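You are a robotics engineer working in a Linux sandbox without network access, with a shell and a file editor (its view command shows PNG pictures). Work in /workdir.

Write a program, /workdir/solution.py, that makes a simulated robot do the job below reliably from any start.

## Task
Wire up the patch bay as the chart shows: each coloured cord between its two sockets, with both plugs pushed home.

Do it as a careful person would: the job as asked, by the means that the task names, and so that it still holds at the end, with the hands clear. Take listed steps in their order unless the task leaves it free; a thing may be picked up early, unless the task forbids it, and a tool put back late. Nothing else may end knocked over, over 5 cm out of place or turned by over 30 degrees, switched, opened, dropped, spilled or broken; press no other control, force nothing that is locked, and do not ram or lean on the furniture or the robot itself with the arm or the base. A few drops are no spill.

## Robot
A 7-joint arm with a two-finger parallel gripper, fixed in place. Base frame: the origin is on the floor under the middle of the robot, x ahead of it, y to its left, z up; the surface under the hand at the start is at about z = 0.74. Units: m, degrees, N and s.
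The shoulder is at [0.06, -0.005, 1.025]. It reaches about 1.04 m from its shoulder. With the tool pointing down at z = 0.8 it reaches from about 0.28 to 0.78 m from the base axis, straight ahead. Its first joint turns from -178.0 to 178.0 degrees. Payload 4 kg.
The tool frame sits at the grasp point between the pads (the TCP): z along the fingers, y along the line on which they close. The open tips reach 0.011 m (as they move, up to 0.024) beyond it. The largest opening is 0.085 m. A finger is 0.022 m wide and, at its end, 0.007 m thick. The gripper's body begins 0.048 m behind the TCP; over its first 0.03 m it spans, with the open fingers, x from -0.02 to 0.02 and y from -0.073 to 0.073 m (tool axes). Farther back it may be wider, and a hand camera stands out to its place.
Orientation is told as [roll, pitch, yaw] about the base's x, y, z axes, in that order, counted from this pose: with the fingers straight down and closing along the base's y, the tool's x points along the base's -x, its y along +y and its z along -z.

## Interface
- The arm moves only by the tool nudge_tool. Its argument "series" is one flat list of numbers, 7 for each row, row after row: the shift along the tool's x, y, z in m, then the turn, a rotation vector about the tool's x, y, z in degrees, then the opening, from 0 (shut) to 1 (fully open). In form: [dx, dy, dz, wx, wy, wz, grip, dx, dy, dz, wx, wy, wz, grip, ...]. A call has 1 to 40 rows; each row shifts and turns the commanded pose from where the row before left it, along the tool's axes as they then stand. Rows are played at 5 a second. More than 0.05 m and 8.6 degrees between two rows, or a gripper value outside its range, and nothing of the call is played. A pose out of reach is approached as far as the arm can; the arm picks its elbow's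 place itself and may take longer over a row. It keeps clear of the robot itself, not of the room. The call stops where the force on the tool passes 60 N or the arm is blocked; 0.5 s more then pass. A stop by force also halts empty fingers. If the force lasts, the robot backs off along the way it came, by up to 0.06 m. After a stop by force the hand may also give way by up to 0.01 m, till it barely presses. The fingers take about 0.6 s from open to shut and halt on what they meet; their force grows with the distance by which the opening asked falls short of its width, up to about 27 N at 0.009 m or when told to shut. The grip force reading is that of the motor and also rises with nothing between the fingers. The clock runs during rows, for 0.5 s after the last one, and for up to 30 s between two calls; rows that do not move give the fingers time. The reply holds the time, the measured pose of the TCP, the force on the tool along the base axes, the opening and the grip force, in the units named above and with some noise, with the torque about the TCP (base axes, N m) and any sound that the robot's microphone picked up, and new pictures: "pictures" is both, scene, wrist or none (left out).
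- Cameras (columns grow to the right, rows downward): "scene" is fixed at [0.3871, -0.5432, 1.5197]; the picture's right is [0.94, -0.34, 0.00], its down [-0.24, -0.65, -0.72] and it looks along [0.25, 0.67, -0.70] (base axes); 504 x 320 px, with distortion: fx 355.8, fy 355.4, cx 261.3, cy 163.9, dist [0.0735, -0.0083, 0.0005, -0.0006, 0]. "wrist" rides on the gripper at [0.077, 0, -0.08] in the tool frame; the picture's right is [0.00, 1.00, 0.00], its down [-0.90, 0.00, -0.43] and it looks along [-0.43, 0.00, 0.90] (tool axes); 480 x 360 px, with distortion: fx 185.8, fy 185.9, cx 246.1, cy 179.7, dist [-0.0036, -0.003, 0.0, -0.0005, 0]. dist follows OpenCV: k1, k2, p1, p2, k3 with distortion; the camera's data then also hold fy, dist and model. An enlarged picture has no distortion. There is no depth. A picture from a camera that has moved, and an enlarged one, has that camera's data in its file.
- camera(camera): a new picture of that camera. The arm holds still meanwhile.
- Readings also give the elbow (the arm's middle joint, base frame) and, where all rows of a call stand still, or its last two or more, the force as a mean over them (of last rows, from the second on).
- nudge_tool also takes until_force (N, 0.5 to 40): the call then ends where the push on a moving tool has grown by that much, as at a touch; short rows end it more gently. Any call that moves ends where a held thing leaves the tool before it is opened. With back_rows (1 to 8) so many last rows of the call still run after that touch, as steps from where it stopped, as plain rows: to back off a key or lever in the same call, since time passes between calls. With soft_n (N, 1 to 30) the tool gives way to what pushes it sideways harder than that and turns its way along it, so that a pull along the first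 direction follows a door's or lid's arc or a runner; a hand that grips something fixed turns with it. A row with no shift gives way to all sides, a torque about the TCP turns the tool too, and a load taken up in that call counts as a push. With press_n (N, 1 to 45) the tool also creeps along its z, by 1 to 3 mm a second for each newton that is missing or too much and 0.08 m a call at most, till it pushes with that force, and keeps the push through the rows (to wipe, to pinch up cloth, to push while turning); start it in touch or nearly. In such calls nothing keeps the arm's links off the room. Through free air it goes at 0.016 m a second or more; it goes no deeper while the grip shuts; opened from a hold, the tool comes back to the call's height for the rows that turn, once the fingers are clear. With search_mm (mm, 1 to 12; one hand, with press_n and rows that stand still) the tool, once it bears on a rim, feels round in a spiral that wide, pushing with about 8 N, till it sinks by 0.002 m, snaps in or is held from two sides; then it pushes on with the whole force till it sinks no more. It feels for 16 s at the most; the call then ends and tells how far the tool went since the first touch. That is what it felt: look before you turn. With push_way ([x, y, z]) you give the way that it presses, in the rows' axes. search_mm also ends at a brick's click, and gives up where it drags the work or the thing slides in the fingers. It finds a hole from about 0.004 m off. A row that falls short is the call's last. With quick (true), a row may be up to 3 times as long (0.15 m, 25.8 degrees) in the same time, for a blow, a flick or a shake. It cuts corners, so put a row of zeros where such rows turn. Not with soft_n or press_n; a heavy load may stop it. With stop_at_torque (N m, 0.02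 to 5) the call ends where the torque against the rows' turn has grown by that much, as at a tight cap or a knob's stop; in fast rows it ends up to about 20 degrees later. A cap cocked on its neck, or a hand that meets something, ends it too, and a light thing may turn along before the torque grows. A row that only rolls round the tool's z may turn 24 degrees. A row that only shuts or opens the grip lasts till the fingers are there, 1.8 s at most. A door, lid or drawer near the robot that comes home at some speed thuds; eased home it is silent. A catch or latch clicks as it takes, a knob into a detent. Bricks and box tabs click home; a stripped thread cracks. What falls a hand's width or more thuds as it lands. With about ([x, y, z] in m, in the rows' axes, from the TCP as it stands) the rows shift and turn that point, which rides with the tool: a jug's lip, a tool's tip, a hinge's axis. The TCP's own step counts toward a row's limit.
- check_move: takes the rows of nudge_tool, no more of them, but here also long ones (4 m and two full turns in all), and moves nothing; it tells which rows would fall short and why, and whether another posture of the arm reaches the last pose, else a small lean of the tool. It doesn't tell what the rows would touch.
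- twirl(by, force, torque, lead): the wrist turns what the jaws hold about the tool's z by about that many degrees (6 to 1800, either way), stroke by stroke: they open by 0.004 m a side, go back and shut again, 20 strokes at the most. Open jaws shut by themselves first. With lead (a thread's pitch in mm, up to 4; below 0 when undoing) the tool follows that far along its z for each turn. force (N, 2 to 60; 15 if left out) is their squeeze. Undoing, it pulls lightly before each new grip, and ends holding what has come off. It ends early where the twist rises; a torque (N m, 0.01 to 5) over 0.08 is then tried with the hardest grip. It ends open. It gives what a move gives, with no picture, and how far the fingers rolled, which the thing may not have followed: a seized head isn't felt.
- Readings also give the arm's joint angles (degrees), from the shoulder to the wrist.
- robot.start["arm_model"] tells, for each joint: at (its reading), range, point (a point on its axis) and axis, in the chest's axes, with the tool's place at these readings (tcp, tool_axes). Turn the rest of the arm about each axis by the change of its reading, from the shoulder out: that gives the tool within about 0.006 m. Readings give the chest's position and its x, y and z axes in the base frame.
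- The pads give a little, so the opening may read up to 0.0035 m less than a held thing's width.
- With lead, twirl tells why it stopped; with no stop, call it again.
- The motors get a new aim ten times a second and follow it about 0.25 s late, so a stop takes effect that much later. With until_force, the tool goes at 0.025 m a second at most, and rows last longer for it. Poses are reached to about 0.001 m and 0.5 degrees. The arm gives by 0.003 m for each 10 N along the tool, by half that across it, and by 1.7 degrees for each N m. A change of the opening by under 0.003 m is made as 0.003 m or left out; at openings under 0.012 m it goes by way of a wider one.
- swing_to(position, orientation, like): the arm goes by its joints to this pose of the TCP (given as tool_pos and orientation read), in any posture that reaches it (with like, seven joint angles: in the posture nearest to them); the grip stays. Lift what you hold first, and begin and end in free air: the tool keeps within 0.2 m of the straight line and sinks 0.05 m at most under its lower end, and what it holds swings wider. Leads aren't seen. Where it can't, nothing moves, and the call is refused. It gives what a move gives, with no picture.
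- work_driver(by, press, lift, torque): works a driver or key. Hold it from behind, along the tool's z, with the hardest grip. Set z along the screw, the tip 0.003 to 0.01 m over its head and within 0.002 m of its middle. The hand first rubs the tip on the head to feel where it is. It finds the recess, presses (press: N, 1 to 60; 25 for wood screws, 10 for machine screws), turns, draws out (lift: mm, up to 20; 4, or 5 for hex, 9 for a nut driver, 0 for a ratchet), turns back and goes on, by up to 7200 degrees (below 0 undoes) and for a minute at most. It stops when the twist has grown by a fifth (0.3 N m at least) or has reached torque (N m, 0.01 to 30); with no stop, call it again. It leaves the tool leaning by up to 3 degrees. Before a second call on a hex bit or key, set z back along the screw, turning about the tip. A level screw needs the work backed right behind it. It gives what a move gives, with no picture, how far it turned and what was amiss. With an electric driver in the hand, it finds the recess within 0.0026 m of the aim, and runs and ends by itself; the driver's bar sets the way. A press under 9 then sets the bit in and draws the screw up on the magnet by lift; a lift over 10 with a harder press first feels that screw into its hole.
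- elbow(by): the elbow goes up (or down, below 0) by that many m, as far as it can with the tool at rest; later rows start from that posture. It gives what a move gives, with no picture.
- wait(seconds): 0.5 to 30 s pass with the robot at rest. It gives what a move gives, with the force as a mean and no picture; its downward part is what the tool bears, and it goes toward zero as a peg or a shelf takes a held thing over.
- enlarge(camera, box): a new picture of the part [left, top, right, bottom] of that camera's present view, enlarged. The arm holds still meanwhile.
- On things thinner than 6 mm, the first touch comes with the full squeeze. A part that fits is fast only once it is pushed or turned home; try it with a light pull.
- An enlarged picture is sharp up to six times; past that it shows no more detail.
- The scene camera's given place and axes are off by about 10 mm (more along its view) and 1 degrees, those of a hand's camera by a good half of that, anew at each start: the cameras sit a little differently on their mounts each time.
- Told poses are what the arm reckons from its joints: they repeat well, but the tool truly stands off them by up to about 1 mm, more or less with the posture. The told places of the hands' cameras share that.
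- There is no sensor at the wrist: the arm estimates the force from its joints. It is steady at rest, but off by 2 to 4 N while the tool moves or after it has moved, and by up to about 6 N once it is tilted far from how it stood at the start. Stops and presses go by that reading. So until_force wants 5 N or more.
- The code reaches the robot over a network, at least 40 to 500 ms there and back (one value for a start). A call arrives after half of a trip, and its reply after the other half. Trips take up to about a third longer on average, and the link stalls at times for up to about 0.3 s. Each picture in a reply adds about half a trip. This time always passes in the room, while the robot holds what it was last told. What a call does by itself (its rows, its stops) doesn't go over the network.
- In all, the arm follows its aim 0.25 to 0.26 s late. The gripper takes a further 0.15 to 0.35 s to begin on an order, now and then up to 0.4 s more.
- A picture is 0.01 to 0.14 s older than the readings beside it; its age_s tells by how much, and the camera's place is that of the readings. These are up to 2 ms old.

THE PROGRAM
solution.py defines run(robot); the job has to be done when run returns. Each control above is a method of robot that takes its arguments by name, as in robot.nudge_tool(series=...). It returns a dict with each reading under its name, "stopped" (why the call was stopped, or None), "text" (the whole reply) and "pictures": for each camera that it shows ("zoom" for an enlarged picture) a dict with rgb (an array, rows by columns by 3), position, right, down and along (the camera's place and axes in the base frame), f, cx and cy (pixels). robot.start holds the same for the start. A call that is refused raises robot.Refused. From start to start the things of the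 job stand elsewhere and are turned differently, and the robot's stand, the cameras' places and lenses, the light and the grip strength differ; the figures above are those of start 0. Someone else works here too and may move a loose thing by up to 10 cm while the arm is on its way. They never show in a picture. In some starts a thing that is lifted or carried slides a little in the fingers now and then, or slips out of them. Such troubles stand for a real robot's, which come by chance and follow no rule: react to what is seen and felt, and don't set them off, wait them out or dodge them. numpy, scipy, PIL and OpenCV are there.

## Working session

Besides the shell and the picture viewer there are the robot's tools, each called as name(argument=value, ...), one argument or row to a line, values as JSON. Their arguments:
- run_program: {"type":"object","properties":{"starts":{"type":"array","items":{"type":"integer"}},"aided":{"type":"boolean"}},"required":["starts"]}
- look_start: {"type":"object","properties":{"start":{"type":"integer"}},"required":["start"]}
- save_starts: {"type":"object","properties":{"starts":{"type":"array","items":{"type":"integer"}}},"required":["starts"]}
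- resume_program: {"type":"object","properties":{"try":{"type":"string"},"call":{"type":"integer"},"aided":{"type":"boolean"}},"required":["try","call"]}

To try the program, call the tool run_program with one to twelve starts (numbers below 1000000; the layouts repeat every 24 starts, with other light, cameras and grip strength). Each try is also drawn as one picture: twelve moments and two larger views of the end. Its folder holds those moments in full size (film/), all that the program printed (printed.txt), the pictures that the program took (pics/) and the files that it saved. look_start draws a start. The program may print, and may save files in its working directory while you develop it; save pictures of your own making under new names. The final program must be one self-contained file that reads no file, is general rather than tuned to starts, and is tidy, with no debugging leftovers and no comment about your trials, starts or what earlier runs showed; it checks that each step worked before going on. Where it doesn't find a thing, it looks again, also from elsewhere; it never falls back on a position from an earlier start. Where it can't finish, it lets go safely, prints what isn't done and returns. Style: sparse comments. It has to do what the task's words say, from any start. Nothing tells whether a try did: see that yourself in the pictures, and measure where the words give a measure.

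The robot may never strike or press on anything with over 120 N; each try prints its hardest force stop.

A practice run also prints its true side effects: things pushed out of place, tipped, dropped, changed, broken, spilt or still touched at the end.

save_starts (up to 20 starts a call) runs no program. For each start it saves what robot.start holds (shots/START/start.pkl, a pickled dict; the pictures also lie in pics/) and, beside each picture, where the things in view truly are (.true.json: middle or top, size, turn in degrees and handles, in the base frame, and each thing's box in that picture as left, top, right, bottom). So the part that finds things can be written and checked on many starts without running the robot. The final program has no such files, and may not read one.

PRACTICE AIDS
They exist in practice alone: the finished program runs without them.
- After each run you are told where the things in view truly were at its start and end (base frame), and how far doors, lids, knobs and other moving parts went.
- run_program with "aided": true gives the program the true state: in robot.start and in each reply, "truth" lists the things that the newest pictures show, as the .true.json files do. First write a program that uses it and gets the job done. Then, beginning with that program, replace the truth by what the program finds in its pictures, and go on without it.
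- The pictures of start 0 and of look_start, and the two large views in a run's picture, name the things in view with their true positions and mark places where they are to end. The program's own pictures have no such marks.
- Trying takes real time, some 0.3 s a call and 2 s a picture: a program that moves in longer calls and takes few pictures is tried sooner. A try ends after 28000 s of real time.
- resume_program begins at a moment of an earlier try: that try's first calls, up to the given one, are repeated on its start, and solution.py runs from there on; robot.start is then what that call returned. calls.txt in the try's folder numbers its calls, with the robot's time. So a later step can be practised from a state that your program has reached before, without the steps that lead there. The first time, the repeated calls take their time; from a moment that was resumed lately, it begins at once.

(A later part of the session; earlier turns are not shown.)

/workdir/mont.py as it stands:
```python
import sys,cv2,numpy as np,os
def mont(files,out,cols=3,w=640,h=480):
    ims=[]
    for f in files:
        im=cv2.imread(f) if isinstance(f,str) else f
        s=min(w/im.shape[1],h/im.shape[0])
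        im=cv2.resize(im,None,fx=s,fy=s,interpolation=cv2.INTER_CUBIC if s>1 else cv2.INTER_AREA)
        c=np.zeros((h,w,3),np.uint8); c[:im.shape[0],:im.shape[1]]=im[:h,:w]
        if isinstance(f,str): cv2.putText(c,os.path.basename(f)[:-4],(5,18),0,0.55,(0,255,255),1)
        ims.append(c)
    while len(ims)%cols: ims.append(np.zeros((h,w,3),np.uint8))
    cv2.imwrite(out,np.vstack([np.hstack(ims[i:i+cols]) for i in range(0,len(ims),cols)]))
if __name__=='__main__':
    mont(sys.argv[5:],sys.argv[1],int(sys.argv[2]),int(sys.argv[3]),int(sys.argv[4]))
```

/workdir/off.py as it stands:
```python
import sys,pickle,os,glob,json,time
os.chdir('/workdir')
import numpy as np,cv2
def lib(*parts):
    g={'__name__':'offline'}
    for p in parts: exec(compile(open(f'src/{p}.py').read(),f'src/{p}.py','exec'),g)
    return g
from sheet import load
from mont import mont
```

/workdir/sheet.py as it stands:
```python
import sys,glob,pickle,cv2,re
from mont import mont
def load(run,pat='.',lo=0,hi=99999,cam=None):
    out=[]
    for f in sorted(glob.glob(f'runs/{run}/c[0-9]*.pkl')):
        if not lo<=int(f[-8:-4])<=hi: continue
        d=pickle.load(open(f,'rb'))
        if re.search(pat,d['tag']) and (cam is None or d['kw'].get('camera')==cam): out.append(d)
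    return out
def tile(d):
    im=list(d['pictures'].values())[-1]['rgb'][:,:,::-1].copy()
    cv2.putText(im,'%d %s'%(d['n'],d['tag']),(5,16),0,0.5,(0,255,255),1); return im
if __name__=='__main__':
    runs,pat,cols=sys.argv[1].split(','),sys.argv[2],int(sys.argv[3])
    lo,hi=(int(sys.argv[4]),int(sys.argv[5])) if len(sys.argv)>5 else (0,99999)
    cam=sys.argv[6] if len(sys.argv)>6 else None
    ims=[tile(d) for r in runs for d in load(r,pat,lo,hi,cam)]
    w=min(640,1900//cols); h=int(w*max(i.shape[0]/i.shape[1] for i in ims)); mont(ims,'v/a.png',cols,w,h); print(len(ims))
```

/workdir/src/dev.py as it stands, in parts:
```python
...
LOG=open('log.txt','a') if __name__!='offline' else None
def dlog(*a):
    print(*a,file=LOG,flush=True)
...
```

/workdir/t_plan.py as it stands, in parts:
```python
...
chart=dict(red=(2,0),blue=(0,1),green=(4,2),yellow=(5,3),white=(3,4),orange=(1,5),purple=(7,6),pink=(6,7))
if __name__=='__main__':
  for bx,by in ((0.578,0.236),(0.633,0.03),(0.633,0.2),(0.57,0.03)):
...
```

```bash
cd /workdir && sed -i "s/^if __name__=='__main__':/if 1:/" t_plan.py && sed -i "s/^def dlog(\*a):/def dlog(*a):\n    if LOG is None: return/" src/dev.py && python3 t_plan.py
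```

```text
0.578 0.236
   red fetch look 10 (np.float64(1.1), False) 14 cost 1.36 g 0.43 tilt -20 camdir 90 zdir [-0.    0.34 -0.94] swing False end lean 90 0.1 0.5 0.8
   red A look 10 (np.float64(0.7), False) 28 cost 0.14 g 0.00 tilt 59 camdir 90 zdir [ 0.    0.87 -0.5 ] swing False end lean 90 0.1 0.1 0.1
   red B look 10 (np.float64(1.5), False) 27 cost 0.09 g 0.00 tilt 59 camdir -90 zdir [ 0.   -0.87 -0.5 ] swing False end lean -90 0.3 0.1 0.1
   blue fetch look 10 (np.float64(0.9), False) 65 cost 0.37 g 0.22 tilt 0 camdir 90 zdir [ 0.  0. -1.] swing False end lean -180 0.1 0.2 0.0
   blue A look 10 (np.float64(0.4), False) 28 cost 0.15 g 0.00 tilt 59 camdir 90 zdir [ 0.    0.87 -0.5 ] swing False end lean 119 0.0 0.1 0.1
   blue B look 10 (np.float64(1.3), True) 27 cost 0.76 g 0.25 tilt 59 camdir -80 zdir [ 0.15 -0.85 -0.5 ] swing False end lean -59 0.2 0.1 0.2
   green fetch look 10 (np.float64(1.5), False) 29 cost 1.09 g 0.22 tilt 0 camdir 90 zdir [ 0. -0. -1.] swing False end lean -180 0.1 0.3 0.5
   green A look 10 (np.float64(0.7), False) 28 cost 0.47 g 0.00 tilt 59 camdir 90 zdir [ 0.    0.87 -0.5 ] swing False end lean 180 0.1 0.1 0.1
   green B look 10 (np.float64(1.0), False) 27 cost 1.40 g 0.00 tilt 59 camdir -90 zdir [ 0.   -0.87 -0.5 ] swing True end lean -90 0.1 0.1 0.7
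   yellow fetch look 10 (np.float64(1.6), False) 47 cost 0.37 g 0.22 tilt 0 camdir 90 zdir [ 0.  0. -1.] swing False end lean -180 0.2 0.3 0.1
   yellow A look 10 (np.float64(0.1), False) 26 cost 1.56 g 0.25 tilt 59 camdir 100 zdir [-0.15  0.85 -0.5 ] swing False end lean -30 0.0 0.1 1.5
   yellow B look 10 (np.float64(0.5), False) 27 cost 1.71 g 0.00 tilt 59 camdir -90 zdir [ 0.   -0.87 -0.5 ] swing True end lean -59 0.1 0.1 0.9
   white fetch look 10 (np.float64(1.5), False) 7 cost 2.36 g 1.21 tilt -39 camdir 70 zdir [ 0.22  0.6  -0.77] swing False end lean 90 0.1 0.3 0.3
   white A look 10 (np.float64(1.3), True) 27 cost 1.14 g 0.50 tilt 59 camdir 110 zdir [-0.3   0.81 -0.5 ] swing False end lean 180 0.1 0.1 0.6
   white B look 10 (np.float64(1.0), False) 27 cost 0.57 g 0.00 tilt 59 camdir -90 zdir [ 0.   -0.87 -0.5 ] swing False end lean -75 0.1 0.1 0.2
   orange fetch look 10 (np.float64(1.3), False) 67 cost 0.37 g 0.22 tilt 0 camdir 90 zdir [ 0.  0. -1.] swing False end lean -180 0.2 0.3 0.0
   orange A look 10 (np.float64(0.1), False) 27 cost 1.12 g 0.65 tilt 53 camdir 100 zdir [-0.14  0.79 -0.6 ] swing False end lean 180 0.0 0.1 0.6
   orange B look 10 (np.float64(1.2), False) 27 cost 1.17 g 0.90 tilt 46 camdir -90 zdir [ 0.   -0.72 -0.69] swing False end lean -90 0.1 0.1 0.7
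   purple fetch look 10 (np.float64(2.7), True) 8 cost 1.89 g 1.21 tilt -39 camdir 70 zdir [ 0.22  0.6  -0.77] swing False end lean 90 0.2 0.3 0.3
   purple A look 10 (np.float64(0.7), False) 24 cost 0.86 g 0.25 tilt 59 camdir 100 zdir [-0.15  0.85 -0.5 ] swing False end lean 150 0.1 0.1 0.7
   purple B look 10 (np.float64(1.1), False) 27 cost 0.54 g 0.00 tilt 59 camdir -90 zdir [ 0.   -0.87 -0.5 ] swing False end lean -90 0.1 0.1 0.1
   pink fetch look 10 (np.float64(1.0), False) 56 cost 0.52 g 0.22 tilt 0 camdir 90 zdir [ 0.  0. -1.] swing False end lean -180 0.1 0.3 0.1
   pink A look 10 (np.float64(0.1), False) 23 cost 1.64 g 0.25 tilt 59 camdir 100 zdir [-0.15  0.85 -0.5 ] swing False end lean 180 0.0 0.1 0.8
   pink B look 10 (np.float64(1.0), False) 27 cost 0.67 g 0.25 tilt 59 camdir -100 zdir [-0.15 -0.85 -0.5 ] swing False end lean -90 0.1 0.1 0.2
```

```bash
cd /workdir && python3 t_plan.py all | grep -E "None|^0|cost [2-9]" | cut -c1-190
```

```text
0.578 0.236
   white fetch look 10 (np.float64(1.5), False) 7 cost 2.36 g 1.21 tilt -39 camdir 70 zdir [ 0.22  0.6  -0.77] swing False end lean 90 0.2 0.5 0.5
0.633 0.03
   purple fetch look 10 (np.float64(1.7), False) 8 cost 2.08 g 1.21 tilt -39 camdir 70 zdir [ 0.22  0.6  -0.77] swing False end lean 90 0.1 0.3 0.4
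   pink A look 10 (np.float64(0.1), False) 27 cost 2.14 g 0.65 tilt 53 camdir 100 zdir [-0.14  0.79 -0.6 ] swing False end lean -90 0.0 0.1 0.9
0.633 0.2
   purple fetch look 10 (np.float64(2.2), False) 6 cost 2.52 g 1.86 tilt -40 camdir 60 zdir [ 0.32  0.56 -0.77] swing False end lean 90 0.1 0.3 0.5
0.57 0.03
   yellow A look 10 (np.float64(0.1), False) 25 cost 2.45 g 0.00 tilt 59 camdir 90 zdir [ 0.    0.87 -0.5 ] swing True end lean 0 0.0 0.1 1.6
   white A look 10 (np.float64(0.7), False) 23 cost 3.00 g 0.00 tilt 59 camdir 90 zdir [ 0.    0.87 -0.5 ] swing True end lean 90 0.1 0.1 0.7
   pink A look 10 (np.float64(0.1), False) 27 cost 3.11 g 0.90 tilt 46 camdir -90 zdir [ 0.    0.72 -0.69] swing False end lean -90 0.0 0.1 0.9
```

run_program(
  starts=[0,4,14,23],
  aided=true,
)

```text
start 0: the program ran to its end; ended at 479 s after 282 calls; force stops 0; side effects: bay was pushed out of place; picture: runs/008_start0/film.png
truly, at the start (base frame, m): orange patch cord middle [0.539, -0.129, 0.752]; orange jack plug middle [0.522, -0.011, 0.756], turned -179.0 degrees; orange jack plug middle [0.556, -0.011, 0.756], turned -180.0 degrees; green patch cord middle [0.539, 0.589, 0.752]; green jack plug middle [0.522, 0.471, 0.756], turned 0.0 degrees; green jack plug middle [0.556, 0.471, 0.756], turned -1.0 degrees; red patch cord middle [0.613, 0.589, 0.752]; red jack plug middle [0.596, 0.471, 0.756], turned -1.0 degrees; red jack plug middle [0.63, 0.471, 0.756], turned -180.0 degrees; white patch cord middle [0.687, 0.589, 0.752]; white jack plug middle [0.67, 0.471, 0.756], turned 0.0 degrees; white jack plug middle [0.704, 0.471, 0.756], turned -1.0 degrees; purple patch cord middle [0.761, 0.589, 0.752]; purple jack plug middle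 [0.744, 0.471, 0.756], turned -1.0 degrees; purple jack plug middle [0.778, 0.471, 0.756], turned -180.0 degrees; blue patch cord middle [0.613, -0.129, 0.752]
truly, at the end (base frame, m): orange patch cord middle [0.505, 0.041, 0.748]; orange jack plug middle [0.514, 0.185, 0.747], turned -13.0 degrees; orange jack plug middle [0.648, 0.036, 0.756], turned -82.0 degrees; green patch cord middle [0.573, 0.38, 0.759]; green jack plug middle [0.513, 0.307, 0.747], turned -177.0 degrees; green jack plug middle [0.595, 0.27, 0.747], turned -140.0 degrees; red patch cord middle [0.725, -0.259, 0.816]; red jack plug middle [0.744, -0.122, 0.815], turned -124.0 degrees; white patch cord middle [0.687, 0.589, 0.752]; white jack plug middle [0.67, 0.471, 0.756], turned 0.0 degrees; white jack plug middle [0.704, 0.471, 0.756], turned -1.0 degrees; purple patch cord middle [0.761, 0.589, 0.752]; purple jack plug middle [0.744, 0.471, 0.756], turned 0.0 degrees; purple jack plug middle [0.778, 0.471, 0.756], turned -180.0 degrees; blue patch cord middle [0.607, -0.108, 0.752]; pink patch cord middle [0.671, -0.118, 0.752]
blue no loose blue plug was found
blue no clear grasp
blue no clear grasp
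blue no clear grasp
blue no clear grasp
blue no clear grasp
blue no clear grasp
green the fingers met something beside the plug

start 4: the program ran to its end; ended at 561 s after 255 calls; force stops 0; side effects: bay was pushed out of place; picture: runs/008_start4/film.png
truly, at the start (base frame, m): orange patch cord middle [0.589, -0.329, 0.752]; orange jack plug middle [0.572, -0.211, 0.756], turned -179.0 degrees; orange jack plug middle [0.606, -0.211, 0.756], turned -180.0 degrees; green patch cord middle [0.589, 0.389, 0.752]; green jack plug middle [0.572, 0.271, 0.756], turned 0.0 degrees; green jack plug middle [0.606, 0.271, 0.756], turned -1.0 degrees; red patch cord middle [0.663, 0.389, 0.752]; red jack plug middle [0.646, 0.271, 0.756], turned 0.0 degrees; red jack plug middle [0.68, 0.271, 0.756], turned -180.0 degrees; white patch cord middle [0.737, 0.389, 0.752]; white jack plug middle [0.72, 0.271, 0.756], turned 0.0 degrees; white jack plug middle [0.754, 0.271, 0.756], turned -1.0 degrees; purple patch cord middle [0.811, 0.389, 0.752]; purple jack plug middle [0.794, 0.271, 0.756], turned -1.0 degrees; purple jack plug middle [0.828, 0.271, 0.756], turned -180.0 degrees; blue patch cord middle [0.663, -0.329, 0.752]
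truly, at the end (base frame, m): orange patch cord middle [0.661, -0.393, 0.752]; green patch cord middle [0.592, 0.176, 0.778]; green jack plug middle [0.535, 0.097, 0.747], turned 177.0 degrees; green jack plug middle [0.624, 0.081, 0.747], turned -134.0 degrees; red patch cord middle [0.462, -0.371, 0.851]; red jack plug middle [0.409, -0.472, 0.747], turned -22.0 degrees; red jack plug middle [0.533, -0.362, 0.806], turned 34.0 degrees; white patch cord middle [0.737, 0.389, 0.752]; white jack plug middle [0.72, 0.271, 0.756], turned 0.0 degrees; white jack plug middle [0.754, 0.271, 0.756], turned -1.0 degrees; purple patch cord middle [0.811, 0.389, 0.752]; purple jack plug middle [0.794, 0.271, 0.756], turned -1.0 degrees; purple jack plug middle [0.828, 0.271, 0.756], turned -180.0 degrees; blue patch cord middle [0.608, 0.219, 0.762]; blue jack plug middle [0.635, 0.124, 0.747], turned 51.0 degrees; blue jack plug middle [0.552, 0.132, 0.747], turned -3.0 degrees
blue the way to the plug was blocked
blue the fingers met something beside the plug

start 14: the program ran to its end; ended at 400 s after 248 calls; force stops 0; side effects: bay was pushed out of place; picture: runs/008_start14/film.png
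truly, at the start (base frame, m): orange patch cord middle [0.539, -0.129, 0.752]; orange jack plug middle [0.522, -0.011, 0.756], turned -179.0 degrees; orange jack plug middle [0.556, -0.011, 0.756], turned -180.0 degrees; green patch cord middle [0.534, 0.588, 0.752]; green jack plug middle [0.52, 0.47, 0.756], turned 1.0 degrees; green jack plug middle [0.554, 0.471, 0.756], turned 1.0 degrees; red patch cord middle [0.608, 0.591, 0.752]; red jack plug middle [0.594, 0.472, 0.756], turned 1.0 degrees; red jack plug middle [0.628, 0.473, 0.756], turned -178.0 degrees; white patch cord middle [0.682, 0.592, 0.752]; white jack plug middle [0.668, 0.474, 0.756], turned 1.0 degrees; white jack plug middle [0.702, 0.475, 0.756], turned 1.0 degrees; purple patch cord middle [0.756, 0.594, 0.752]; purple jack plug middle [0.742, 0.476, 0.756], turned 1.0 degrees; purple jack plug middle [0.776, 0.477, 0.756], turned -178.0 degrees; blue patch cord middle [0.613, -0.129, 0.752]
truly, at the end (base frame, m): orange patch cord middle [0.543, -0.135, 0.752]; green patch cord middle [0.546, 0.076, 0.793]; green jack plug middle [0.561, 0.224, 0.747], turned 28.0 degrees; green jack plug middle [0.416, 0.032, 0.771], turned 149.0 degrees; red patch cord middle [0.705, -0.143, 0.834]; red jack plug middle [0.729, -0.057, 0.769], turned 135.0 degrees; red jack plug middle [0.648, -0.077, 0.814], turned -49.0 degrees; white patch cord middle [0.682, 0.592, 0.752]; white jack plug middle [0.668, 0.474, 0.756], turned 1.0 degrees; white jack plug middle [0.702, 0.475, 0.756], turned 1.0 degrees; purple patch cord middle [0.756, 0.594, 0.752]; purple jack plug middle [0.742, 0.476, 0.756], turned 1.0 degrees; purple jack plug middle [0.776, 0.477, 0.756], turned -178.0 degrees;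 blue patch cord middle [0.613, -0.13, 0.753]; pink jack plug middle [0.717, -0.013, 0.756], turned -7.0 degrees; yellow patch cord middle [0.762, -0.13, 0.752]
blue no clear grasp
blue no clear grasp
blue no clear grasp
blue no clear grasp
blue no clear grasp
blue no clear grasp
blue no clear grasp
green no clear grasp
green no clear grasp
green no clear grasp
green no clear grasp
green no clear grasp

start 23: the program ran to its end; ended at 391 s after 236 calls; force stops 0; side effects: none; picture: runs/008_start23/film.png
truly, at the start (base frame, m): orange patch cord middle [0.541, -0.332, 0.752]; orange jack plug middle [0.527, -0.213, 0.756], turned 180.0 degrees; orange jack plug middle [0.561, -0.214, 0.756], turned 179.0 degrees; green patch cord middle [0.535, 0.386, 0.752]; green jack plug middle [0.52, 0.268, 0.756], turned 1.0 degrees; green jack plug middle [0.554, 0.268, 0.756], turned 0.0 degrees; red patch cord middle [0.608, 0.388, 0.752]; red jack plug middle [0.594, 0.269, 0.756], turned 1.0 degrees; red jack plug middle [0.628, 0.27, 0.756], turned -179.0 degrees; white patch cord middle [0.683, 0.389, 0.752]; white jack plug middle [0.668, 0.271, 0.756], turned 1.0 degrees; white jack plug middle [0.702, 0.272, 0.756], turned 0.0 degrees; purple patch cord middle [0.756, 0.391, 0.752]; purple jack plug middle [0.742, 0.272, 0.756], turned 1.0 degrees; purple jack plug middle [0.776, 0.273, 0.756], turned -179.0 degrees; blue patch cord middle [0.615, -0.333, 0.752]
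truly, at the end (base frame, m): orange patch cord middle [0.54, -0.332, 0.752]; orange jack plug middle [0.527, -0.213, 0.756], turned 176.0 degrees; orange jack plug middle [0.561, -0.214, 0.756], turned 178.0 degrees; green patch cord middle [0.603, -0.03, 0.843]; green jack plug middle [0.551, 0.012, 0.792], turned 136.0 degrees; green jack plug middle [0.612, 0.065, 0.804], turned -177.0 degrees; red patch cord middle [0.608, 0.388, 0.752]; red jack plug middle [0.594, 0.269, 0.756], turned 1.0 degrees; red jack plug middle [0.628, 0.27, 0.756], turned -179.0 degrees; white patch cord middle [0.683, 0.389, 0.752]; white jack plug middle [0.668, 0.271, 0.756], turned 1.0 degrees; white jack plug middle [0.702, 0.272, 0.756], turned 0.0 degrees; purple patch cord middle [0.756, 0.391, 0.752]; purple jack plug middle [0.742, 0.272, 0.756], turned 1.0 degrees; purple jack plug middle [0.776, 0.273, 0.756], turned -179.0 degrees; blue patch cord middle [0.539, 0.109, 0.858]
red the fingers met something beside the plug
red the fingers met something beside the plug
red no clear grasp
red no clear grasp
red no clear grasp
red no clear grasp
red no clear grasp
blue the fingers met something beside the plug
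green the fingers met something beside the plug
green no clear grasp
```

```bash
cd /workdir && grep -v "picture" runs/008_start0/log.txt | cut -c1-230 | sed -n 8,110p
```

```text
CAL [-0.0003 -0.0069 -0.0096  0.0036  0.0135  0.0084] [0.5776 0.2361 0.785 ] -0.45 6 0.06
  #16 nu t=20 p=[557, 286, 1035] o=[0, -58, -12] F=[-3, -3, 1] w=0.0853 q=[43, 26, -16, 105, 81, 60, 59] real 2/17 
chart None
  #18 nu t=22 p=[556, 156, 1036] o=[0, -58, -12] F=[-3, -2, 0] w=0.0853 q=[32, 15, -12, 122, 92, 46, 53] real 1/19 
chart ['blue', 'orange', 'red', 'white', 'green', 'yellow', 'pink', 'purple', 'red', 'blue', 'green', 'yellow', 'white', 'orange', 'purple', 'pink']
  #20 nu t=25 p=[558, 357, 1034] o=[0, -64, -12] F=[-3, -4, 1] w=0.0853 q=[51, 35, -16, 96, 84, 69, 55] real 1/22 
chart ['blue', 'orange', 'red', 'white', 'green', 'yellow', 'pink', 'purple', 'red', 'blue', 'green', 'yellow', 'white', 'orange', 'purple', 'pink']
chart at [ 0.352 -0.067  0.117] [[-0.02, 0.51, -0.86], [-1.0, -0.01, 0.01], [-0.0, 0.86, 0.51]]
  #22 nu t=28 p=[453, 184, 1070] o=[0, -64, -12] F=[-3, -4, 0] w=0.0853 q=[47, 9, -18, 130, 83, 64, 47] real 1/24 
  #23 sw t=38 p=[412, 97, 1070] o=[0, 0, 45] F=[-2, -2, -1] w=0.0853 q=[14, 8, -2, 94, 0, 78, -151] real 6/30 
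  #24 nu t=40 p=[531, 97, 1030] o=[0, 0, 45] F=[-1, -2, -1] w=0.0853 q=[12, 24, 0, 78, 0, 77, -146] real 1/31 
  #26 nu t=44 p=[454, 470, 1020] o=[-14, -12, 91] F=[-1, -1, 0] w=0.0853 q=[44, 31, -14, 72, 13, 60, -149] real 2/35 
hints {'orange': ([-0.035, -0.262, -0.038], 1.86), 'yellow': ([0.188, -0.26, -0.033], 1.81), 'blue': ([0.037, -0.26, -0.029], 1.86), 'pink': ([0.115, -0.261, -0.036], 1.78), 'white': ([0.114, 0.252, -0.038], 1.72), 'red': ([0.035,
== red (0, 2) twin None laid False
  #28 nu t=51 p=[429, 415, 1012] o=[14, 12, -89] F=[-2, -2, 0] w=0.0853 q=[16, 34, -57, 85, 40, 62, 11] real 4/40 
  #30 nu t=53 p=[629, 411, 1010] o=[14, 12, -89] F=[1, -1, -2] w=0.0853 q=[18, 52, -52, 48, 43, 75, 36] real 1/42 
pair 0.96[17, 248, 16]-90/0 0.95[51, 248, 16]-90/0  err [0.7, -0.6, -0.2] 1 (true slope 0)
plan 24 (np.float64(1.83), np.float64(0.6), array([-0.0044,  0.    ,  0.0202]), array([-0.94, -0.  , -0.34]), False)
  #32 nu t=58 p=[630, 481, 811] o=[0, 20, -90] F=[2, 0, 0] w=0.0267 q=[19, 74, -56, 41, 40, 66, 41] real 3/47 
above 0.94[51, 250, 16]-90/0 [0.1 1.7 0. ]  err [0.7, 1.1, -0.2] 0 (true slope 0)
  #34 nu t=59 p=[631, 483, 798] o=[0, 20, -90] F=[0, -1, 2] w=0.0267 q=[20, 75, -55, 41, 40, 64, 41] real 1/48 
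  #35 nu t=60 p=[631, 483, 776] o=[0, 20, -90] F=[1, 0, 1] w=0.0267 q=[19, 77, -54, 42, 41, 62, 41] real 1/49 
around 0.93[51, 250, 16]-90/0 [0.2 0.1 0. ]  err [0.9, 1.2, -0.2] 0 (true slope 0)
  #37 nu t=62 p=[631, 483, 776] o=[0, 20, -90] F=[1, 0, 2] w=0.0143 q=[19, 77, -54, 42, 41, 62, 41] real 1/51 
  #38 nu t=63 p=[630, 483, 816] o=[0, 20, -90] F=[3, -3, -1] w=0.0143 q=[20, 74, -55, 40, 39, 66, 41] real 2/54 
  in hand: believed [-4.6 -0.  20.4] -160 true [-5.6 -1.6 19.3] -160 tip err [-3.   1.1 -0.3] z 0.796
  #40 nu t=73 p=[411, 158, 1110] o=[0, 20, 90] F=[0, 0, -2] w=0.0143 q=[22, 19, -23, 76, 22, 100, -133] real 19/73 
  #41 nu t=76 p=[414, 428, 779] o=[0, 20, 90] F=[-2, -1, -2] w=0.0143 q=[48, 63, -20, 58, 28, 81, -160] real 6/80 
  #42 nu t=77 p=[414, 428, 770] o=[0, 20, 90] F=[0, -2, -1] w=0.0143 q=[48, 64, -20, 58, 28, 80, -161] real 2/82 
  #43 nu t=79 p=[414, 428, 770] o=[0, 20, 90] F=[0, -2, -1] w=0.0301 q=[48, 64, -20, 58, 28, 80, -161] real 1/83 
  #44 nu t=81 p=[407, 416, 1010] o=[0, 20, 90] F=[-1, 0, -3] w=0.0301 q=[49, 50, -22, 42, 26, 108, -152] real 1/84 
== red (0, 2) twin None laid True
  #46 nu t=87 p=[496, 408, 1022] o=[0, 0, -90] F=[0, -1, 1] w=0.0301 q=[24, 53, -63, 47, 46, 98, 25] real 3/88 
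  #48 nu t=89 p=[295, 408, 1023] o=[0, 0, -90] F=[0, -1, 0] w=0.0301 q=[23, 40, -70, 80, 37, 86, -1] real 1/90 
pair 0.95[-162, 186, 7]81/0  err [-1.4, -0.5, -0.6] 8 (true slope -2)
plan 28 (np.float64(0.29), np.float64(0.15), array([-0.0068,  0.    ,  0.0189]), array([0.5 , 0.  , 0.87]), False)
  #50 nu t=93 p=[416, 410, 797] o=[0, 60, -98] F=[2, 0, 2] w=0.0273 q=[0, 62, -34, 123, 47, -35, 24] real 2/94 
above 0.93[-162, 186, 7]81/0 [-0. -0.  0.]  err [-1.4, -0.5, -0.6] 8 (true slope -2)
  #52 nu t=95 p=[416, 411, 785] o=[0, 60, -98] F=[2, 0, 4] w=0.0273 q=[1, 64, -33, 123, 47, -36, 25] real 1/95 
  #53 nu t=96 p=[415, 411, 762] o=[0, 60, -98] F=[2, -2, 4] w=0.0273 q=[2, 67, -31, 122, 47, -38, 27] real 1/96 
around 0.92[-162, 186, 7]81/0 [0.3 0.1 0. ]  err [-1.1, -0.4, -0.6] 8 (true slope -2)
  #55 nu t=98 p=[415, 411, 762] o=[0, 60, -98] F=[2, -2, 4] w=0.0133 q=[2, 67, -32, 122, 47, -38, 27] real 1/98 
  #56 nu t=100 p=[415, 410, 803] o=[0, 59, -98] F=[0, 1, 3] w=0.0133 q=[0, 61, -35, 124, 47, -34, 24] real 2/100 
  in hand: believed [-7.2 -0.  18.5] 60 true [-6.4  1.1 19.3] 61 tip err [ 3.2 -1.3  0.9] z 0.787
  #58 nu t=105 p=[549, 308, 861] o=[0, -30, -75] F=[-2, 0, 0] w=0.0133 q=[31, 63, -39, 55, 55, 96, 39] real 11/112 
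lean 105
  in hand: believed [-7.2 -0.  18.5] 60 true [-6.8  0.6 19.4] 60 tip err [ 0.2 -0.2  1. ] z 0.834
  #61 nu t=108 p=[549, 308, 846] o=[0, -30, -75] F=[-2, -3, -2] w=0.0133 q=[31, 64, -38, 56, 55, 94, 38] real 6/121 stopped in row 6: the force on the tool changed by as much as was asked; the commanded pose now lies on the row's 
  #62 nu t=113 p=[548, 308, 818] o=[0, -32, -76] F=[-3, -2, 8] w=0.0133 q=[33, 66, -36, 55, 55, 93, 36] real 19/140 the tool went since the first touch: [0.0, 0.0, -0.0129] | heard: snap | stopped in row 20: it sank and bears agai
pushed [-0.2  0.1 -1.2] True
  in hand: believed [-7.2 -0.  18.5] 60 true [-7.2  0.3 18.8] 58 tip err [ 0.1 -1.5  0.3] z 0.792
  #64 nu t=115 p=[548, 308, 818] o=[0, -32, -76] F=[-2, -2, 2] w=0.0211 q=[33, 66, -36, 55, 55, 93, 36] real 3/144 
  #65 nu t=117 p=[542, 303, 1010] o=[0, -32, -76] F=[-2, 1, 0] w=0.0211 q=[35, 55, -38, 41, 54, 112, 50] real 3/148 
== red (1, 0) twin (0, 2) laid False
  #67 nu t=123 p=[346, 218, 1022] o=[0, 0, 45] F=[0, 0, 0] w=0.0211 q=[-18, 40, -95, 100, 40, 86, 143] real 3/152 
wide 0.76[-129, -122, 16]-79/-29
  #70 nu t=125 p=[487, 76, 1022] o=[0, 0, 45] F=[0, -2, -1] w=0.0211 q=[-34, 51, -95, 87, 51, 96, 168] real 1/154 
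pair 0.92[-124, -123, 7]-95/0  err [0.3, 0.5, -0.4] 1 (true slope 0)
plan 12 (np.float64(1.93), np.float64(0.55), array([-0.0071,  0.    ,  0.0194]), array([0.5 , 0.  , 0.87]), True)
  #72 nu t=128 p=[412, 128, 1069] o=[0, 0, 45] F=[-1, -2, 2] w=0.0291 q=[-32, 42, -100, 91, 42, 96, 159] real 2/158 
  #73 sw t=144 p=[412, 128, 1070] o=[0, 60, 95] F=[-2, -2, 0] w=0.0291 q=[62, 35, 20, 84, 34, 103, -131] real 10/168 
  #74 nu t=146 p=[452, 127, 797] o=[0, 60, 95] F=[-2, -1, 2] w=0.0291 q=[57, 64, 17, 85, 28, 77, -146] real 2/170 
above 0.92[-124, -123, 7]-95/0 [-0.3  0.2  0. ]  err [0.1, 0.7, -0.4] 0 (true slope 0)
  #76 nu t=148 p=[452, 128, 784] o=[0, 60, 95] F=[-1, -2, 2] w=0.0291 q=[57, 65, 17, 85, 28, 76, -147] real 1/172 
  #77 nu t=150 p=[451, 127, 763] o=[0, 60, 95] F=[-3, -1, 2] w=0.0291 q=[57, 68, 17, 84, 28, 75, -148] real 1/173 
around 0.91[-124, -123, 7]-96/0 [-0.1 -0.   0. ]  err [-0.1, 0.6, -0.4] 0 (true slope 0)
  #79 nu t=151 p=[451, 127, 762] o=[0, 60, 95] F=[-2, -1, 2] w=0.0136 q=[57, 68, 17, 84, 28, 75, -148] real 3/176 
  #80 nu t=152 p=[452, 127, 803] o=[0, 60, 95] F=[-2, -1, 0] w=0.0136 q=[57, 63, 18, 86, 28, 77, -146] real 4/180 
  in hand: believed [-7.2 -0.  19.4] 60 true [-7.1 -0.1 19.9] 60 tip err [-1.4  0.4  0.3] z 0.787
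  #82 nu t=158 p=[604, 353, 862] o=[0, -30, 89] F=[1, 0, 2] w=0.0133 q=[13, 50, -14, 74, -24, 48, -97] real 18/200 
lean -90
  in hand: believed [-7.2 -0.  19.4] 60 true [-6.7 -0.8 19.4] 59 tip err [-1.2  1.1  0.2] z 0.835
  #85 nu t=161 p=[604, 353, 838] o=[0, -30, 89] F=[-2, -1, 6] w=0.0133 q=[13, 52, -14, 75, -24, 46, -95] real 9/212 
  #86 nu t=165 p=[604, 352, 819] o=[-1, -32, 90] F=[-2, -2, 13] w=0.0133 q=[10, 54, -17, 78, -26, 41, -90] real 15/228 the tool went since the first touch: [-0.0002, -0.0009, -0.0196] | heard: snap | stopped in row 17: it sank and
pushed [-0.7 -0.8 -1. ] True
  in hand: believed [-7.2 -0.  19.4] 60 true [-7.1  0.  20.1] 58 tip err [0.6 1.6 0.7] z 0.792
  #88 nu t=166 p=[604, 352, 819] o=[-1, -32, 90] F=[0, 0, 2] w=0.0211 q=[10, 54, -17, 78, -26, 41, -90] real 5/234 
  #89 nu t=168 p=[602, 352, 996] o=[0, -32, 89] F=[-3, -2, -20] w=0.0217 q=[13, 41, -12, 66, -25, 63, -103] real 6/240 
== blue (0, 0) twin None laid False
  #91 nu t=173 p=[516, 48, 1067] o=[0, 2, -133] F=[-15, -6, 41] w=0.0217 q=[-16, 23, -33, 78, 12, 82, 30] real 20/261 
  #93 nu t=177 p=[694, -99, 996] o=[4, -4, -127] F=[4, -5, -17] w=0.0189 q=[-14, 51, -26, 40, 25, 90, 51] real 13/279 stops so far: 1 | stopped in row 6: the arm was blocked; the commanded pose is now the measured one
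pair  
  #95 nu t=181 p=[589, -131, 1060] o=[4, -2, -20] F=[0, 0, -23] w=0.0189 q=[-40, 40, -54, 60, 29, 90, 155] real 15/295 stops so far: 1
wide 0.44[130, -195, 16]87/0
  #98 nu t=184 p=[660, 58, 1028] o=[-2, 0, -20] F=[-1, 5, -18] w=0.0192 q=[-8, 50, -46, 43, 35, 97, 139] real 7/305 stops so far: 1
pair 0.40[137, -206, 18]62/9 0.40[127, -193, 10]51/14 
  #100 nu t=187 p=[637, -64, 1032] o=[-1, -2, -90] F=[7, 0, -10] w=0.0192 q=[-19, 44, -35, 50, 25, 92, 83] real 12/320 stops so far: 1
wide 
  #102 nu t=189 p=[486, -61, 1028] o=[0, 0, -90] F=[8, -1, -4] w=0.0201 q=[-37, 23, -42, 88, 16, 76, 83] real 8/329 stops so far: 1
wide 0.61[108, -245, 7]18/-29
  #104 nu t=191 p=[492, -32, 1024] o=[0, -1, -91] F=[0, -6, -6] w=0.0201 q=[-32, 23, -42, 88, 16, 75, 78] real 5/335 stops so far: 1
  #106 nu t=194 p=[692, -28, 1001] o=[-1, 0, -90] F=[0, 1, -18] w=0.0192 q=[-12, 53, -33, 36, 26, 96, 83] real 8/344 stops so far: 1
pair  
  #108 nu t=196 p=[656, 146, 919] o=[-8, -1, -90] F=[3, -7, -18] w=0.0189 q=[4, 59, -33, 41, 25, 94, 66] real 10/355 stops so far: 2 | stopped in row 6: the arm was blocked; the commanded pose is now the measured one
wide 
  #110 nu t=198 p=[675, 170, 933] o=[2, 3, -90] F=[-2, -2, -13] w=0.0195 q=[2, 53, -34, 51, 25, 80, 63] real 10/366 stops so far: 3 | stopped in row 7: the arm was blocked; the commanded pose is now the measured one
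wide 0.67[106, -280, 7]25/-29
  #112 nu t=201 p=[694, -66, 1015] o=[-1, 0, -90] F=[2, 0, -19] w=0.0192 q=[-14, 54, -34, 31, 28, 100, 87] real 9/377 stops so far: 3
  #114 nu t=204 p=[489, -60, 1034] o=[-1, 0, -90] F=[-1, 2, 0] w=0.0205 q=[-37, 24, -43, 85, 16, 78, 83] real 8/386 heard: pop, thud, thud | stops so far: 3
pair  
  #116 nu t=206 p=[492, 218, 1026] o=[0, 0, -90] F=[-2, -2, 0] w=0.0205 q=[1, 31, -43, 77, 21, 80, 46] real 6/393 stops so far: 3
wide 0.54[84, -254, 7]153/0
  #118 nu t=209 p=[470, -38, 1023] o=[0, 0, -90] F=[-2, 2, 0] w=0.0205 q=[-37, 21, -44, 91, 15, 74, 81] real 2/396 stops so far: 3
```

```bash
cd /workdir && python3 sheet.py 008_start0,008_start14 'scene' 5 0 140
```

```text
16
```

View /workdir/v/a.png

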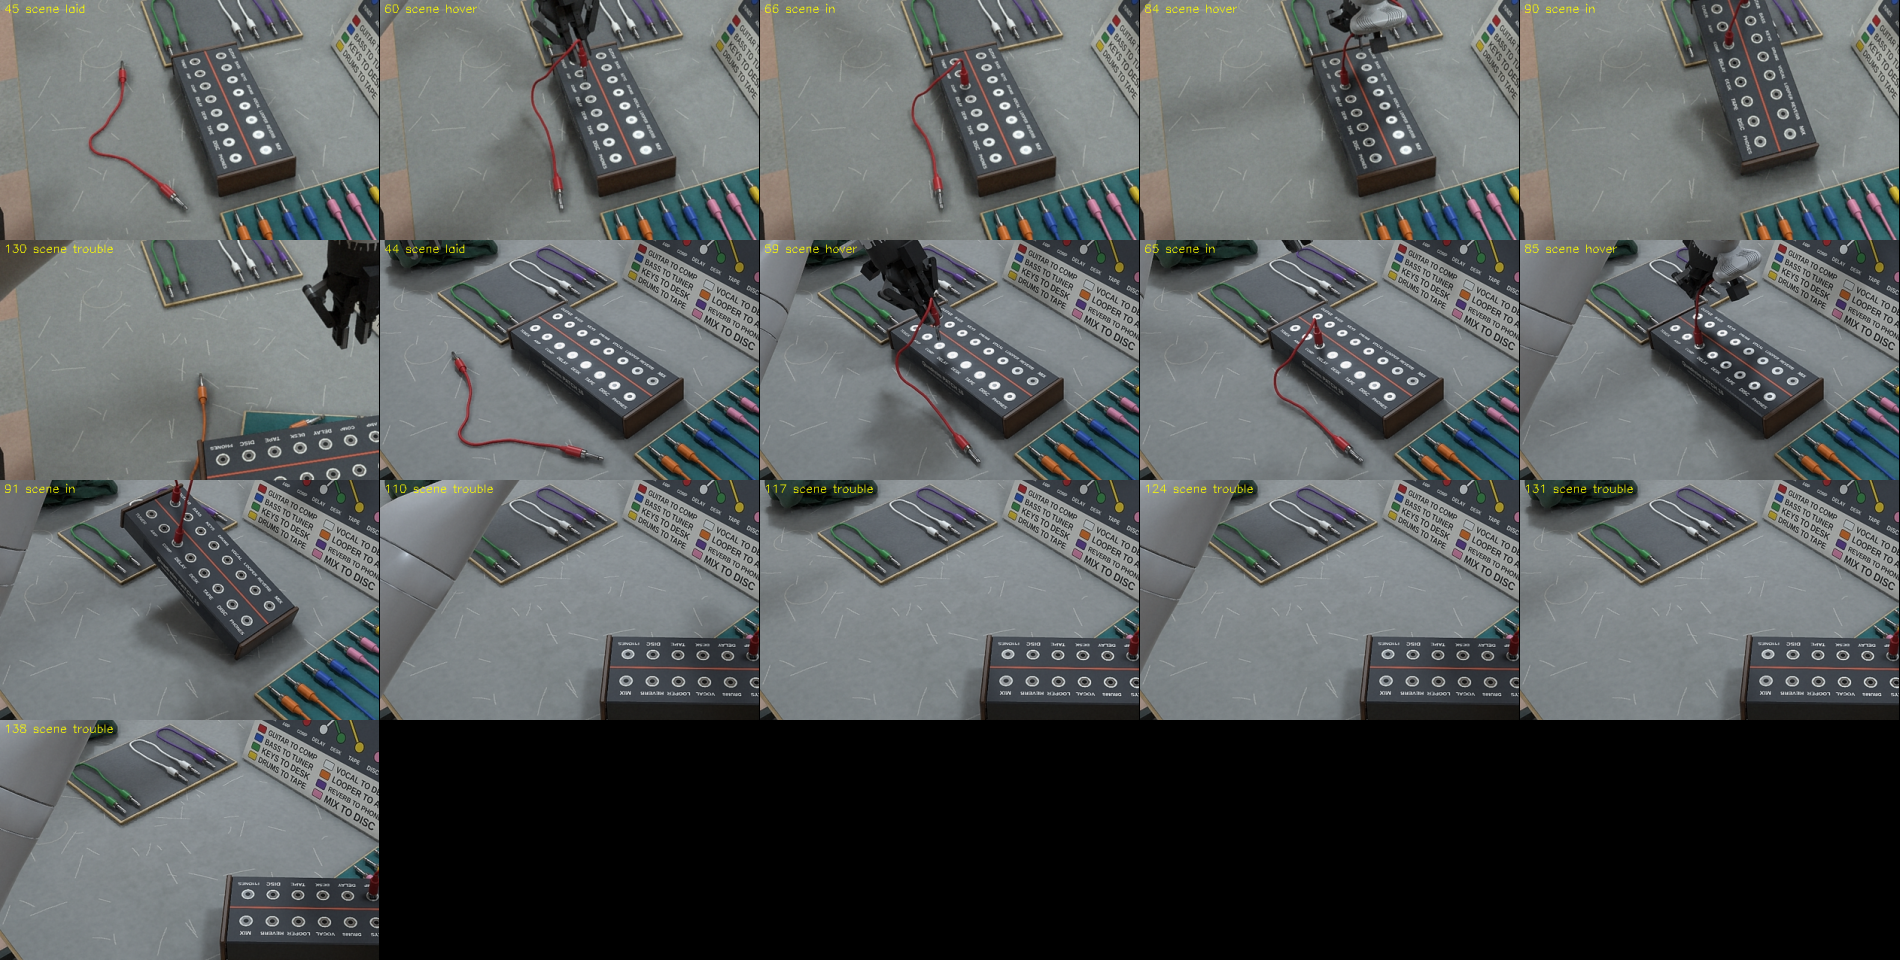

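```bash
cd /workdir && python3 - <<'E'
from off import *
from sheet import tile
ims=[]
for r,lo,hi in (('008_start0',81,92),('008_start14',82,93),('008_start4',80,100)):
    D=load(r,'hover|pushed|scene in|pair',lo,hi)[:5]
    ims+=[tile(d) for d in D]+[np.zeros((360,480,3),np.uint8)]*(5-len(D))
mont(ims,'v/a.png',5,380,290)
ims=[]
for r,n in (('008_start0',84),('008_start14',85)):
    im=load(r,'scene',n,n)[0]['pictures']['zoom']['rgb'][:150,180:400,::-1]; ims.append(np.uint8(255*(im/255.)**0.6))
mont(ims,'v/b.png',2,880,600)
E
grep -v "picture" runs/008_start23/log.txt | grep -v '  #' | cut -c1-200 | sed -n 5,200p
```

```text
hints {'orange': ([-0.018, -0.26, -0.029], 1.73), 'yellow': ([0.203, -0.253, -0.027], 1.68), 'blue': ([0.056, -0.257, -0.027], 1.71), 'pink': ([0.132, -0.255, -0.032], 1.7), 'white': ([0.099, 0.264, -
== red (0, 2) twin None laid False
pair 0.93[-1, 254, 13]-89/0 0.92[33, 256, 11]-87/-5  err [0.0, -0.3, -3.2] 0 (true slope 0)
plan 39 (np.float64(1.51), np.float64(0.57), array([-0.0018,  0.    ,  0.0182]), array([-1., -0., -0.]), False)
above 0.86[33, 255, 11]-91/-5 [-0.  -1.2  0. ]  err [0.3, -2.3, -5.1] 6 (true slope 0)
TROUBLE the fingers met something beside the plug
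== red (0, 2) twin None laid False
pair 0.93[-1, 254, 13]-89/-2 0.92[33, 256, 11]-87/-8  err [0.1, -0.5, -3.8] 2 (true slope 0)
plan 40 (np.float64(1.47), np.float64(0.71), array([-0.0018,  0.    ,  0.0187]), array([-1., -0.,  0.]), False)
above 0.86[33, 255, 11]-91/-8 [-0.  -0.9  0. ]  err [0.5, -2.3, -5.4] 9 (true slope 0)
TROUBLE the fingers met something beside the plug
== red (0, 2) twin None laid False
pair 0.93[32, 256, 14]-89/0 0.93[-2, 254, 14]-89/0  err [-0.3, -1.1, -2.7] 1 (true slope 0)
plan 0 None
TROUBLE no clear grasp
== red (0, 2) twin None laid False
pair 0.93[-1, 254, 14]-89/0 0.92[32, 257, 13]-89/-1  err [0.2, 0.1, -2.3] 1 (true slope 0)
plan 0 None
TROUBLE no clear grasp
== red (0, 2) twin None laid False
pair 0.93[33, 256, 12]-89/0 0.92[-2, 254, 13]-89/0  err [0.1, -1.2, -4.3] 1 (true slope 0)
plan 0 None
TROUBLE no clear grasp
== red (0, 2) twin None laid False
pair 0.93[-1, 254, 14]-89/0 0.93[33, 257, 13]-89/-1  err [0.2, 0.0, -2.3] 1 (true slope 0)
plan 0 None
TROUBLE no clear grasp
== red (0, 2) twin None laid False
pair 0.93[-2, 254, 14]-89/0 0.93[32, 256, 14]-89/0  err [-0.1, -0.4, -2.3] 1 (true slope 0)
plan 0 None
TROUBLE no clear grasp
== blue (0, 0) twin None laid False
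pair 0.89[39, -256, 16]89/0 0.89[73, -255, 16]89/0 
plan 83 (np.float64(0.32), np.float64(0.3), array([0.0017, 0.    , 0.0182]), array([ 1.,  0., -0.]), False)
above 0.92[40, -255, 16]88/0 [1.  1.3 0. ] 
around 0.92[40, -255, 16]88/0 [0.2 0.3 0. ] 
== blue (0, 0) twin None laid True
pair 0.91[-167, 259, 7]76/0 
plan 22 (np.float64(0.48), np.float64(0.15), array([-0.0068,  0.    ,  0.0189]), array([ 0.5 , -0.  ,  0.87]), False)
above 0.90[-165, 257, 7]76/0 [ 1.6 -1.6  0. ] 
around 0.89[-164, 257, 7]76/0 [ 1.1 -0.1  0. ] 
lean 86
pushed [-1.5 -0.7 -1.3] True
== blue (1, 1) twin (0, 0) laid False
wide 0.75[-106, -30, 10]-92/-29 0.48[-64, 161, 7]-153/0
pair 0.86[-106, -31, 9]-88/-5 
plan 16 (np.float64(1.07), np.float64(0.9), array([-0.0043,  0.    ,  0.0191]), array([ 0.69, -0.  ,  0.72]), False)
above 0.89[-107, -32, 9]-89/-5 [-0.9 -0.9  0. ] 
TROUBLE the fingers met something beside the plug
== blue (1, 1) twin (0, 0) laid False
wide 0.70[-104, -32, 7]-89/0 0.60[323, 104, 14]52/-29
pair 0.92[-105, -31, 7]-89/0 
plan 8 (np.float64(2.0), np.float64(0.65), array([-0.0068,  0.    ,  0.0189]), array([0.5 , 0.  , 0.87]), True)
above 0.86[-107, -32, 7]-89/0 [-1.2 -0.7  0. ] 
around 0.86[-107, -33, 7]-89/0 [-0.1 -0.3  0. ] 
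lean -64
pushed [-0.5 -1.4 13.6] False
== green (0, 4) twin None laid False
pair 0.91[-42, 250, 11]-88/11 0.90[-76, 248, 11]-86/12  err [-0.9, -0.0, -5.7] 12 (true slope 0)
plan 130 (np.float64(1.25), np.float64(0.34), array([-0.0018,  0.    ,  0.0157]), array([-1., -0.,  0.]), False)
above 0.90[-73, 246, 11]-90/12 [ 2.6 -1.9  0. ]  err [1.7, -2.2, -5.3] 12 (true slope 0)
TROUBLE the fingers met something beside the plug
== green (0, 4) twin None laid False
pair 0.93[-40, 251, 14]-88/0 0.92[-75, 249, 15]-89/0  err [0.6, 0.8, -2.2] 1 (true slope 0)
plan 0 None
TROUBLE no clear grasp
== green (0, 4) twin None laid False
pair 0.93[-40, 251, 15]-88/0 0.93[-75, 249, 15]-89/0  err [0.7, 0.7, -1.7] 1 (true slope 0)
plan 103 (np.float64(1.34), np.float64(0.6), array([-0.0018,  0.    ,  0.0192]), array([-1.,  0., -0.]), False)
above 0.87[-74, 249, 15]-89/0 [1.1 0.3 0. ]  err [1.4, 0.8, -1.4] 1 (true slope 0)
around 0.85[-73, 249, 15]-89/0 [ 0.6 -0.4  0. ]  err [1.9, 0.4, -1.4] 1 (true slope 0)
  in hand: believed [-1.8  0.  19.3] 180 true [-3.4 -0.8 17.7] 180 tip err [-0.1  1.6 -1.6] z 0.797
== green (0, 4) twin None laid True
pair 0.91[-166, 111, 7]98/0  err [2.1, -0.3, -1.0] 10 (true slope -2)
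plan 26 (np.float64(0.31), np.float64(0.15), array([-0.0068, -0.    ,  0.0189]), array([0.5 , 0.  , 0.87]), False)
above 0.86[-165, 110, 7]97/0 [ 1.5 -1.5  0. ]  err [3.6, -1.8, -1.0] 9 (true slope -2)
around 0.88[-164, 110, 7]97/0 [0.7 0.1 0. ]  err [4.3, -1.7, -1.0] 9 (true slope -2)
  in hand: believed [-7.8 -0.  19. ] 60 true [-5.6 -3.3 19.9] 62 tip err [-4.8 -1.9  0.2] z 0.787
lean 116
  in hand: believed [-7.8 -0.  19. ] 60 true [-5.9 -0.1 18.1] 59 tip err [-0.1 -3.   0.2] z 0.835
pushed [ 0.4 -1.7 -0.4] True
  in hand: believed [-7.8 -0.  19. ] 60 true [-6.   0.3 18.2] 59 tip err [ 0.5 -2.9  0.3] z 0.792
== green (1, 2) twin (0, 4) laid False
wide 0.66[-134, -138, 7]-162/-29 0.48[306, 105, 10]60/-29 0.47[-68, -107, 7]-171/0
pair 0.89[-133, -141, 16]-158/-16  err [2.8, 7.9, -1.5] 30 (true slope -17)
plan 48 (np.float64(0.96), np.float64(0.4), array([-0.0032,  0.    ,  0.0158]), array([ 0.6, -0. ,  0.8]), False)
above 0.70[-134, -141, 16]-158/-16 [-0.7 -0.6  0. ]  err [2.0, 7.2, -1.5] 30 (true slope -17)
around 0.70[-135, -142, 16]-158/-16 [-1.1 -0.1  0. ]  err [0.9, 7.1, -1.5] 30 (true slope -17)
  in hand: believed [-2.3  0.  16. ] 53 true [ 2.1 -6.6 17.9] 57 tip err [  3.5 -20.7  -0.4] z 0.793
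lean -139
  in hand: believed [-2.3  0.  16. ] 53 true [-1.2  3.1 17.1] 53 tip err [ 2.  -2.4  1.5] z 0.832
pushed [-0.  -1.9  1.2] True
  in hand: believed [-2.3  0.  16. ] 53 true [-0.9  2.2 17.7] 51 tip err [2.4 0.1 2.2] z 0.792
```

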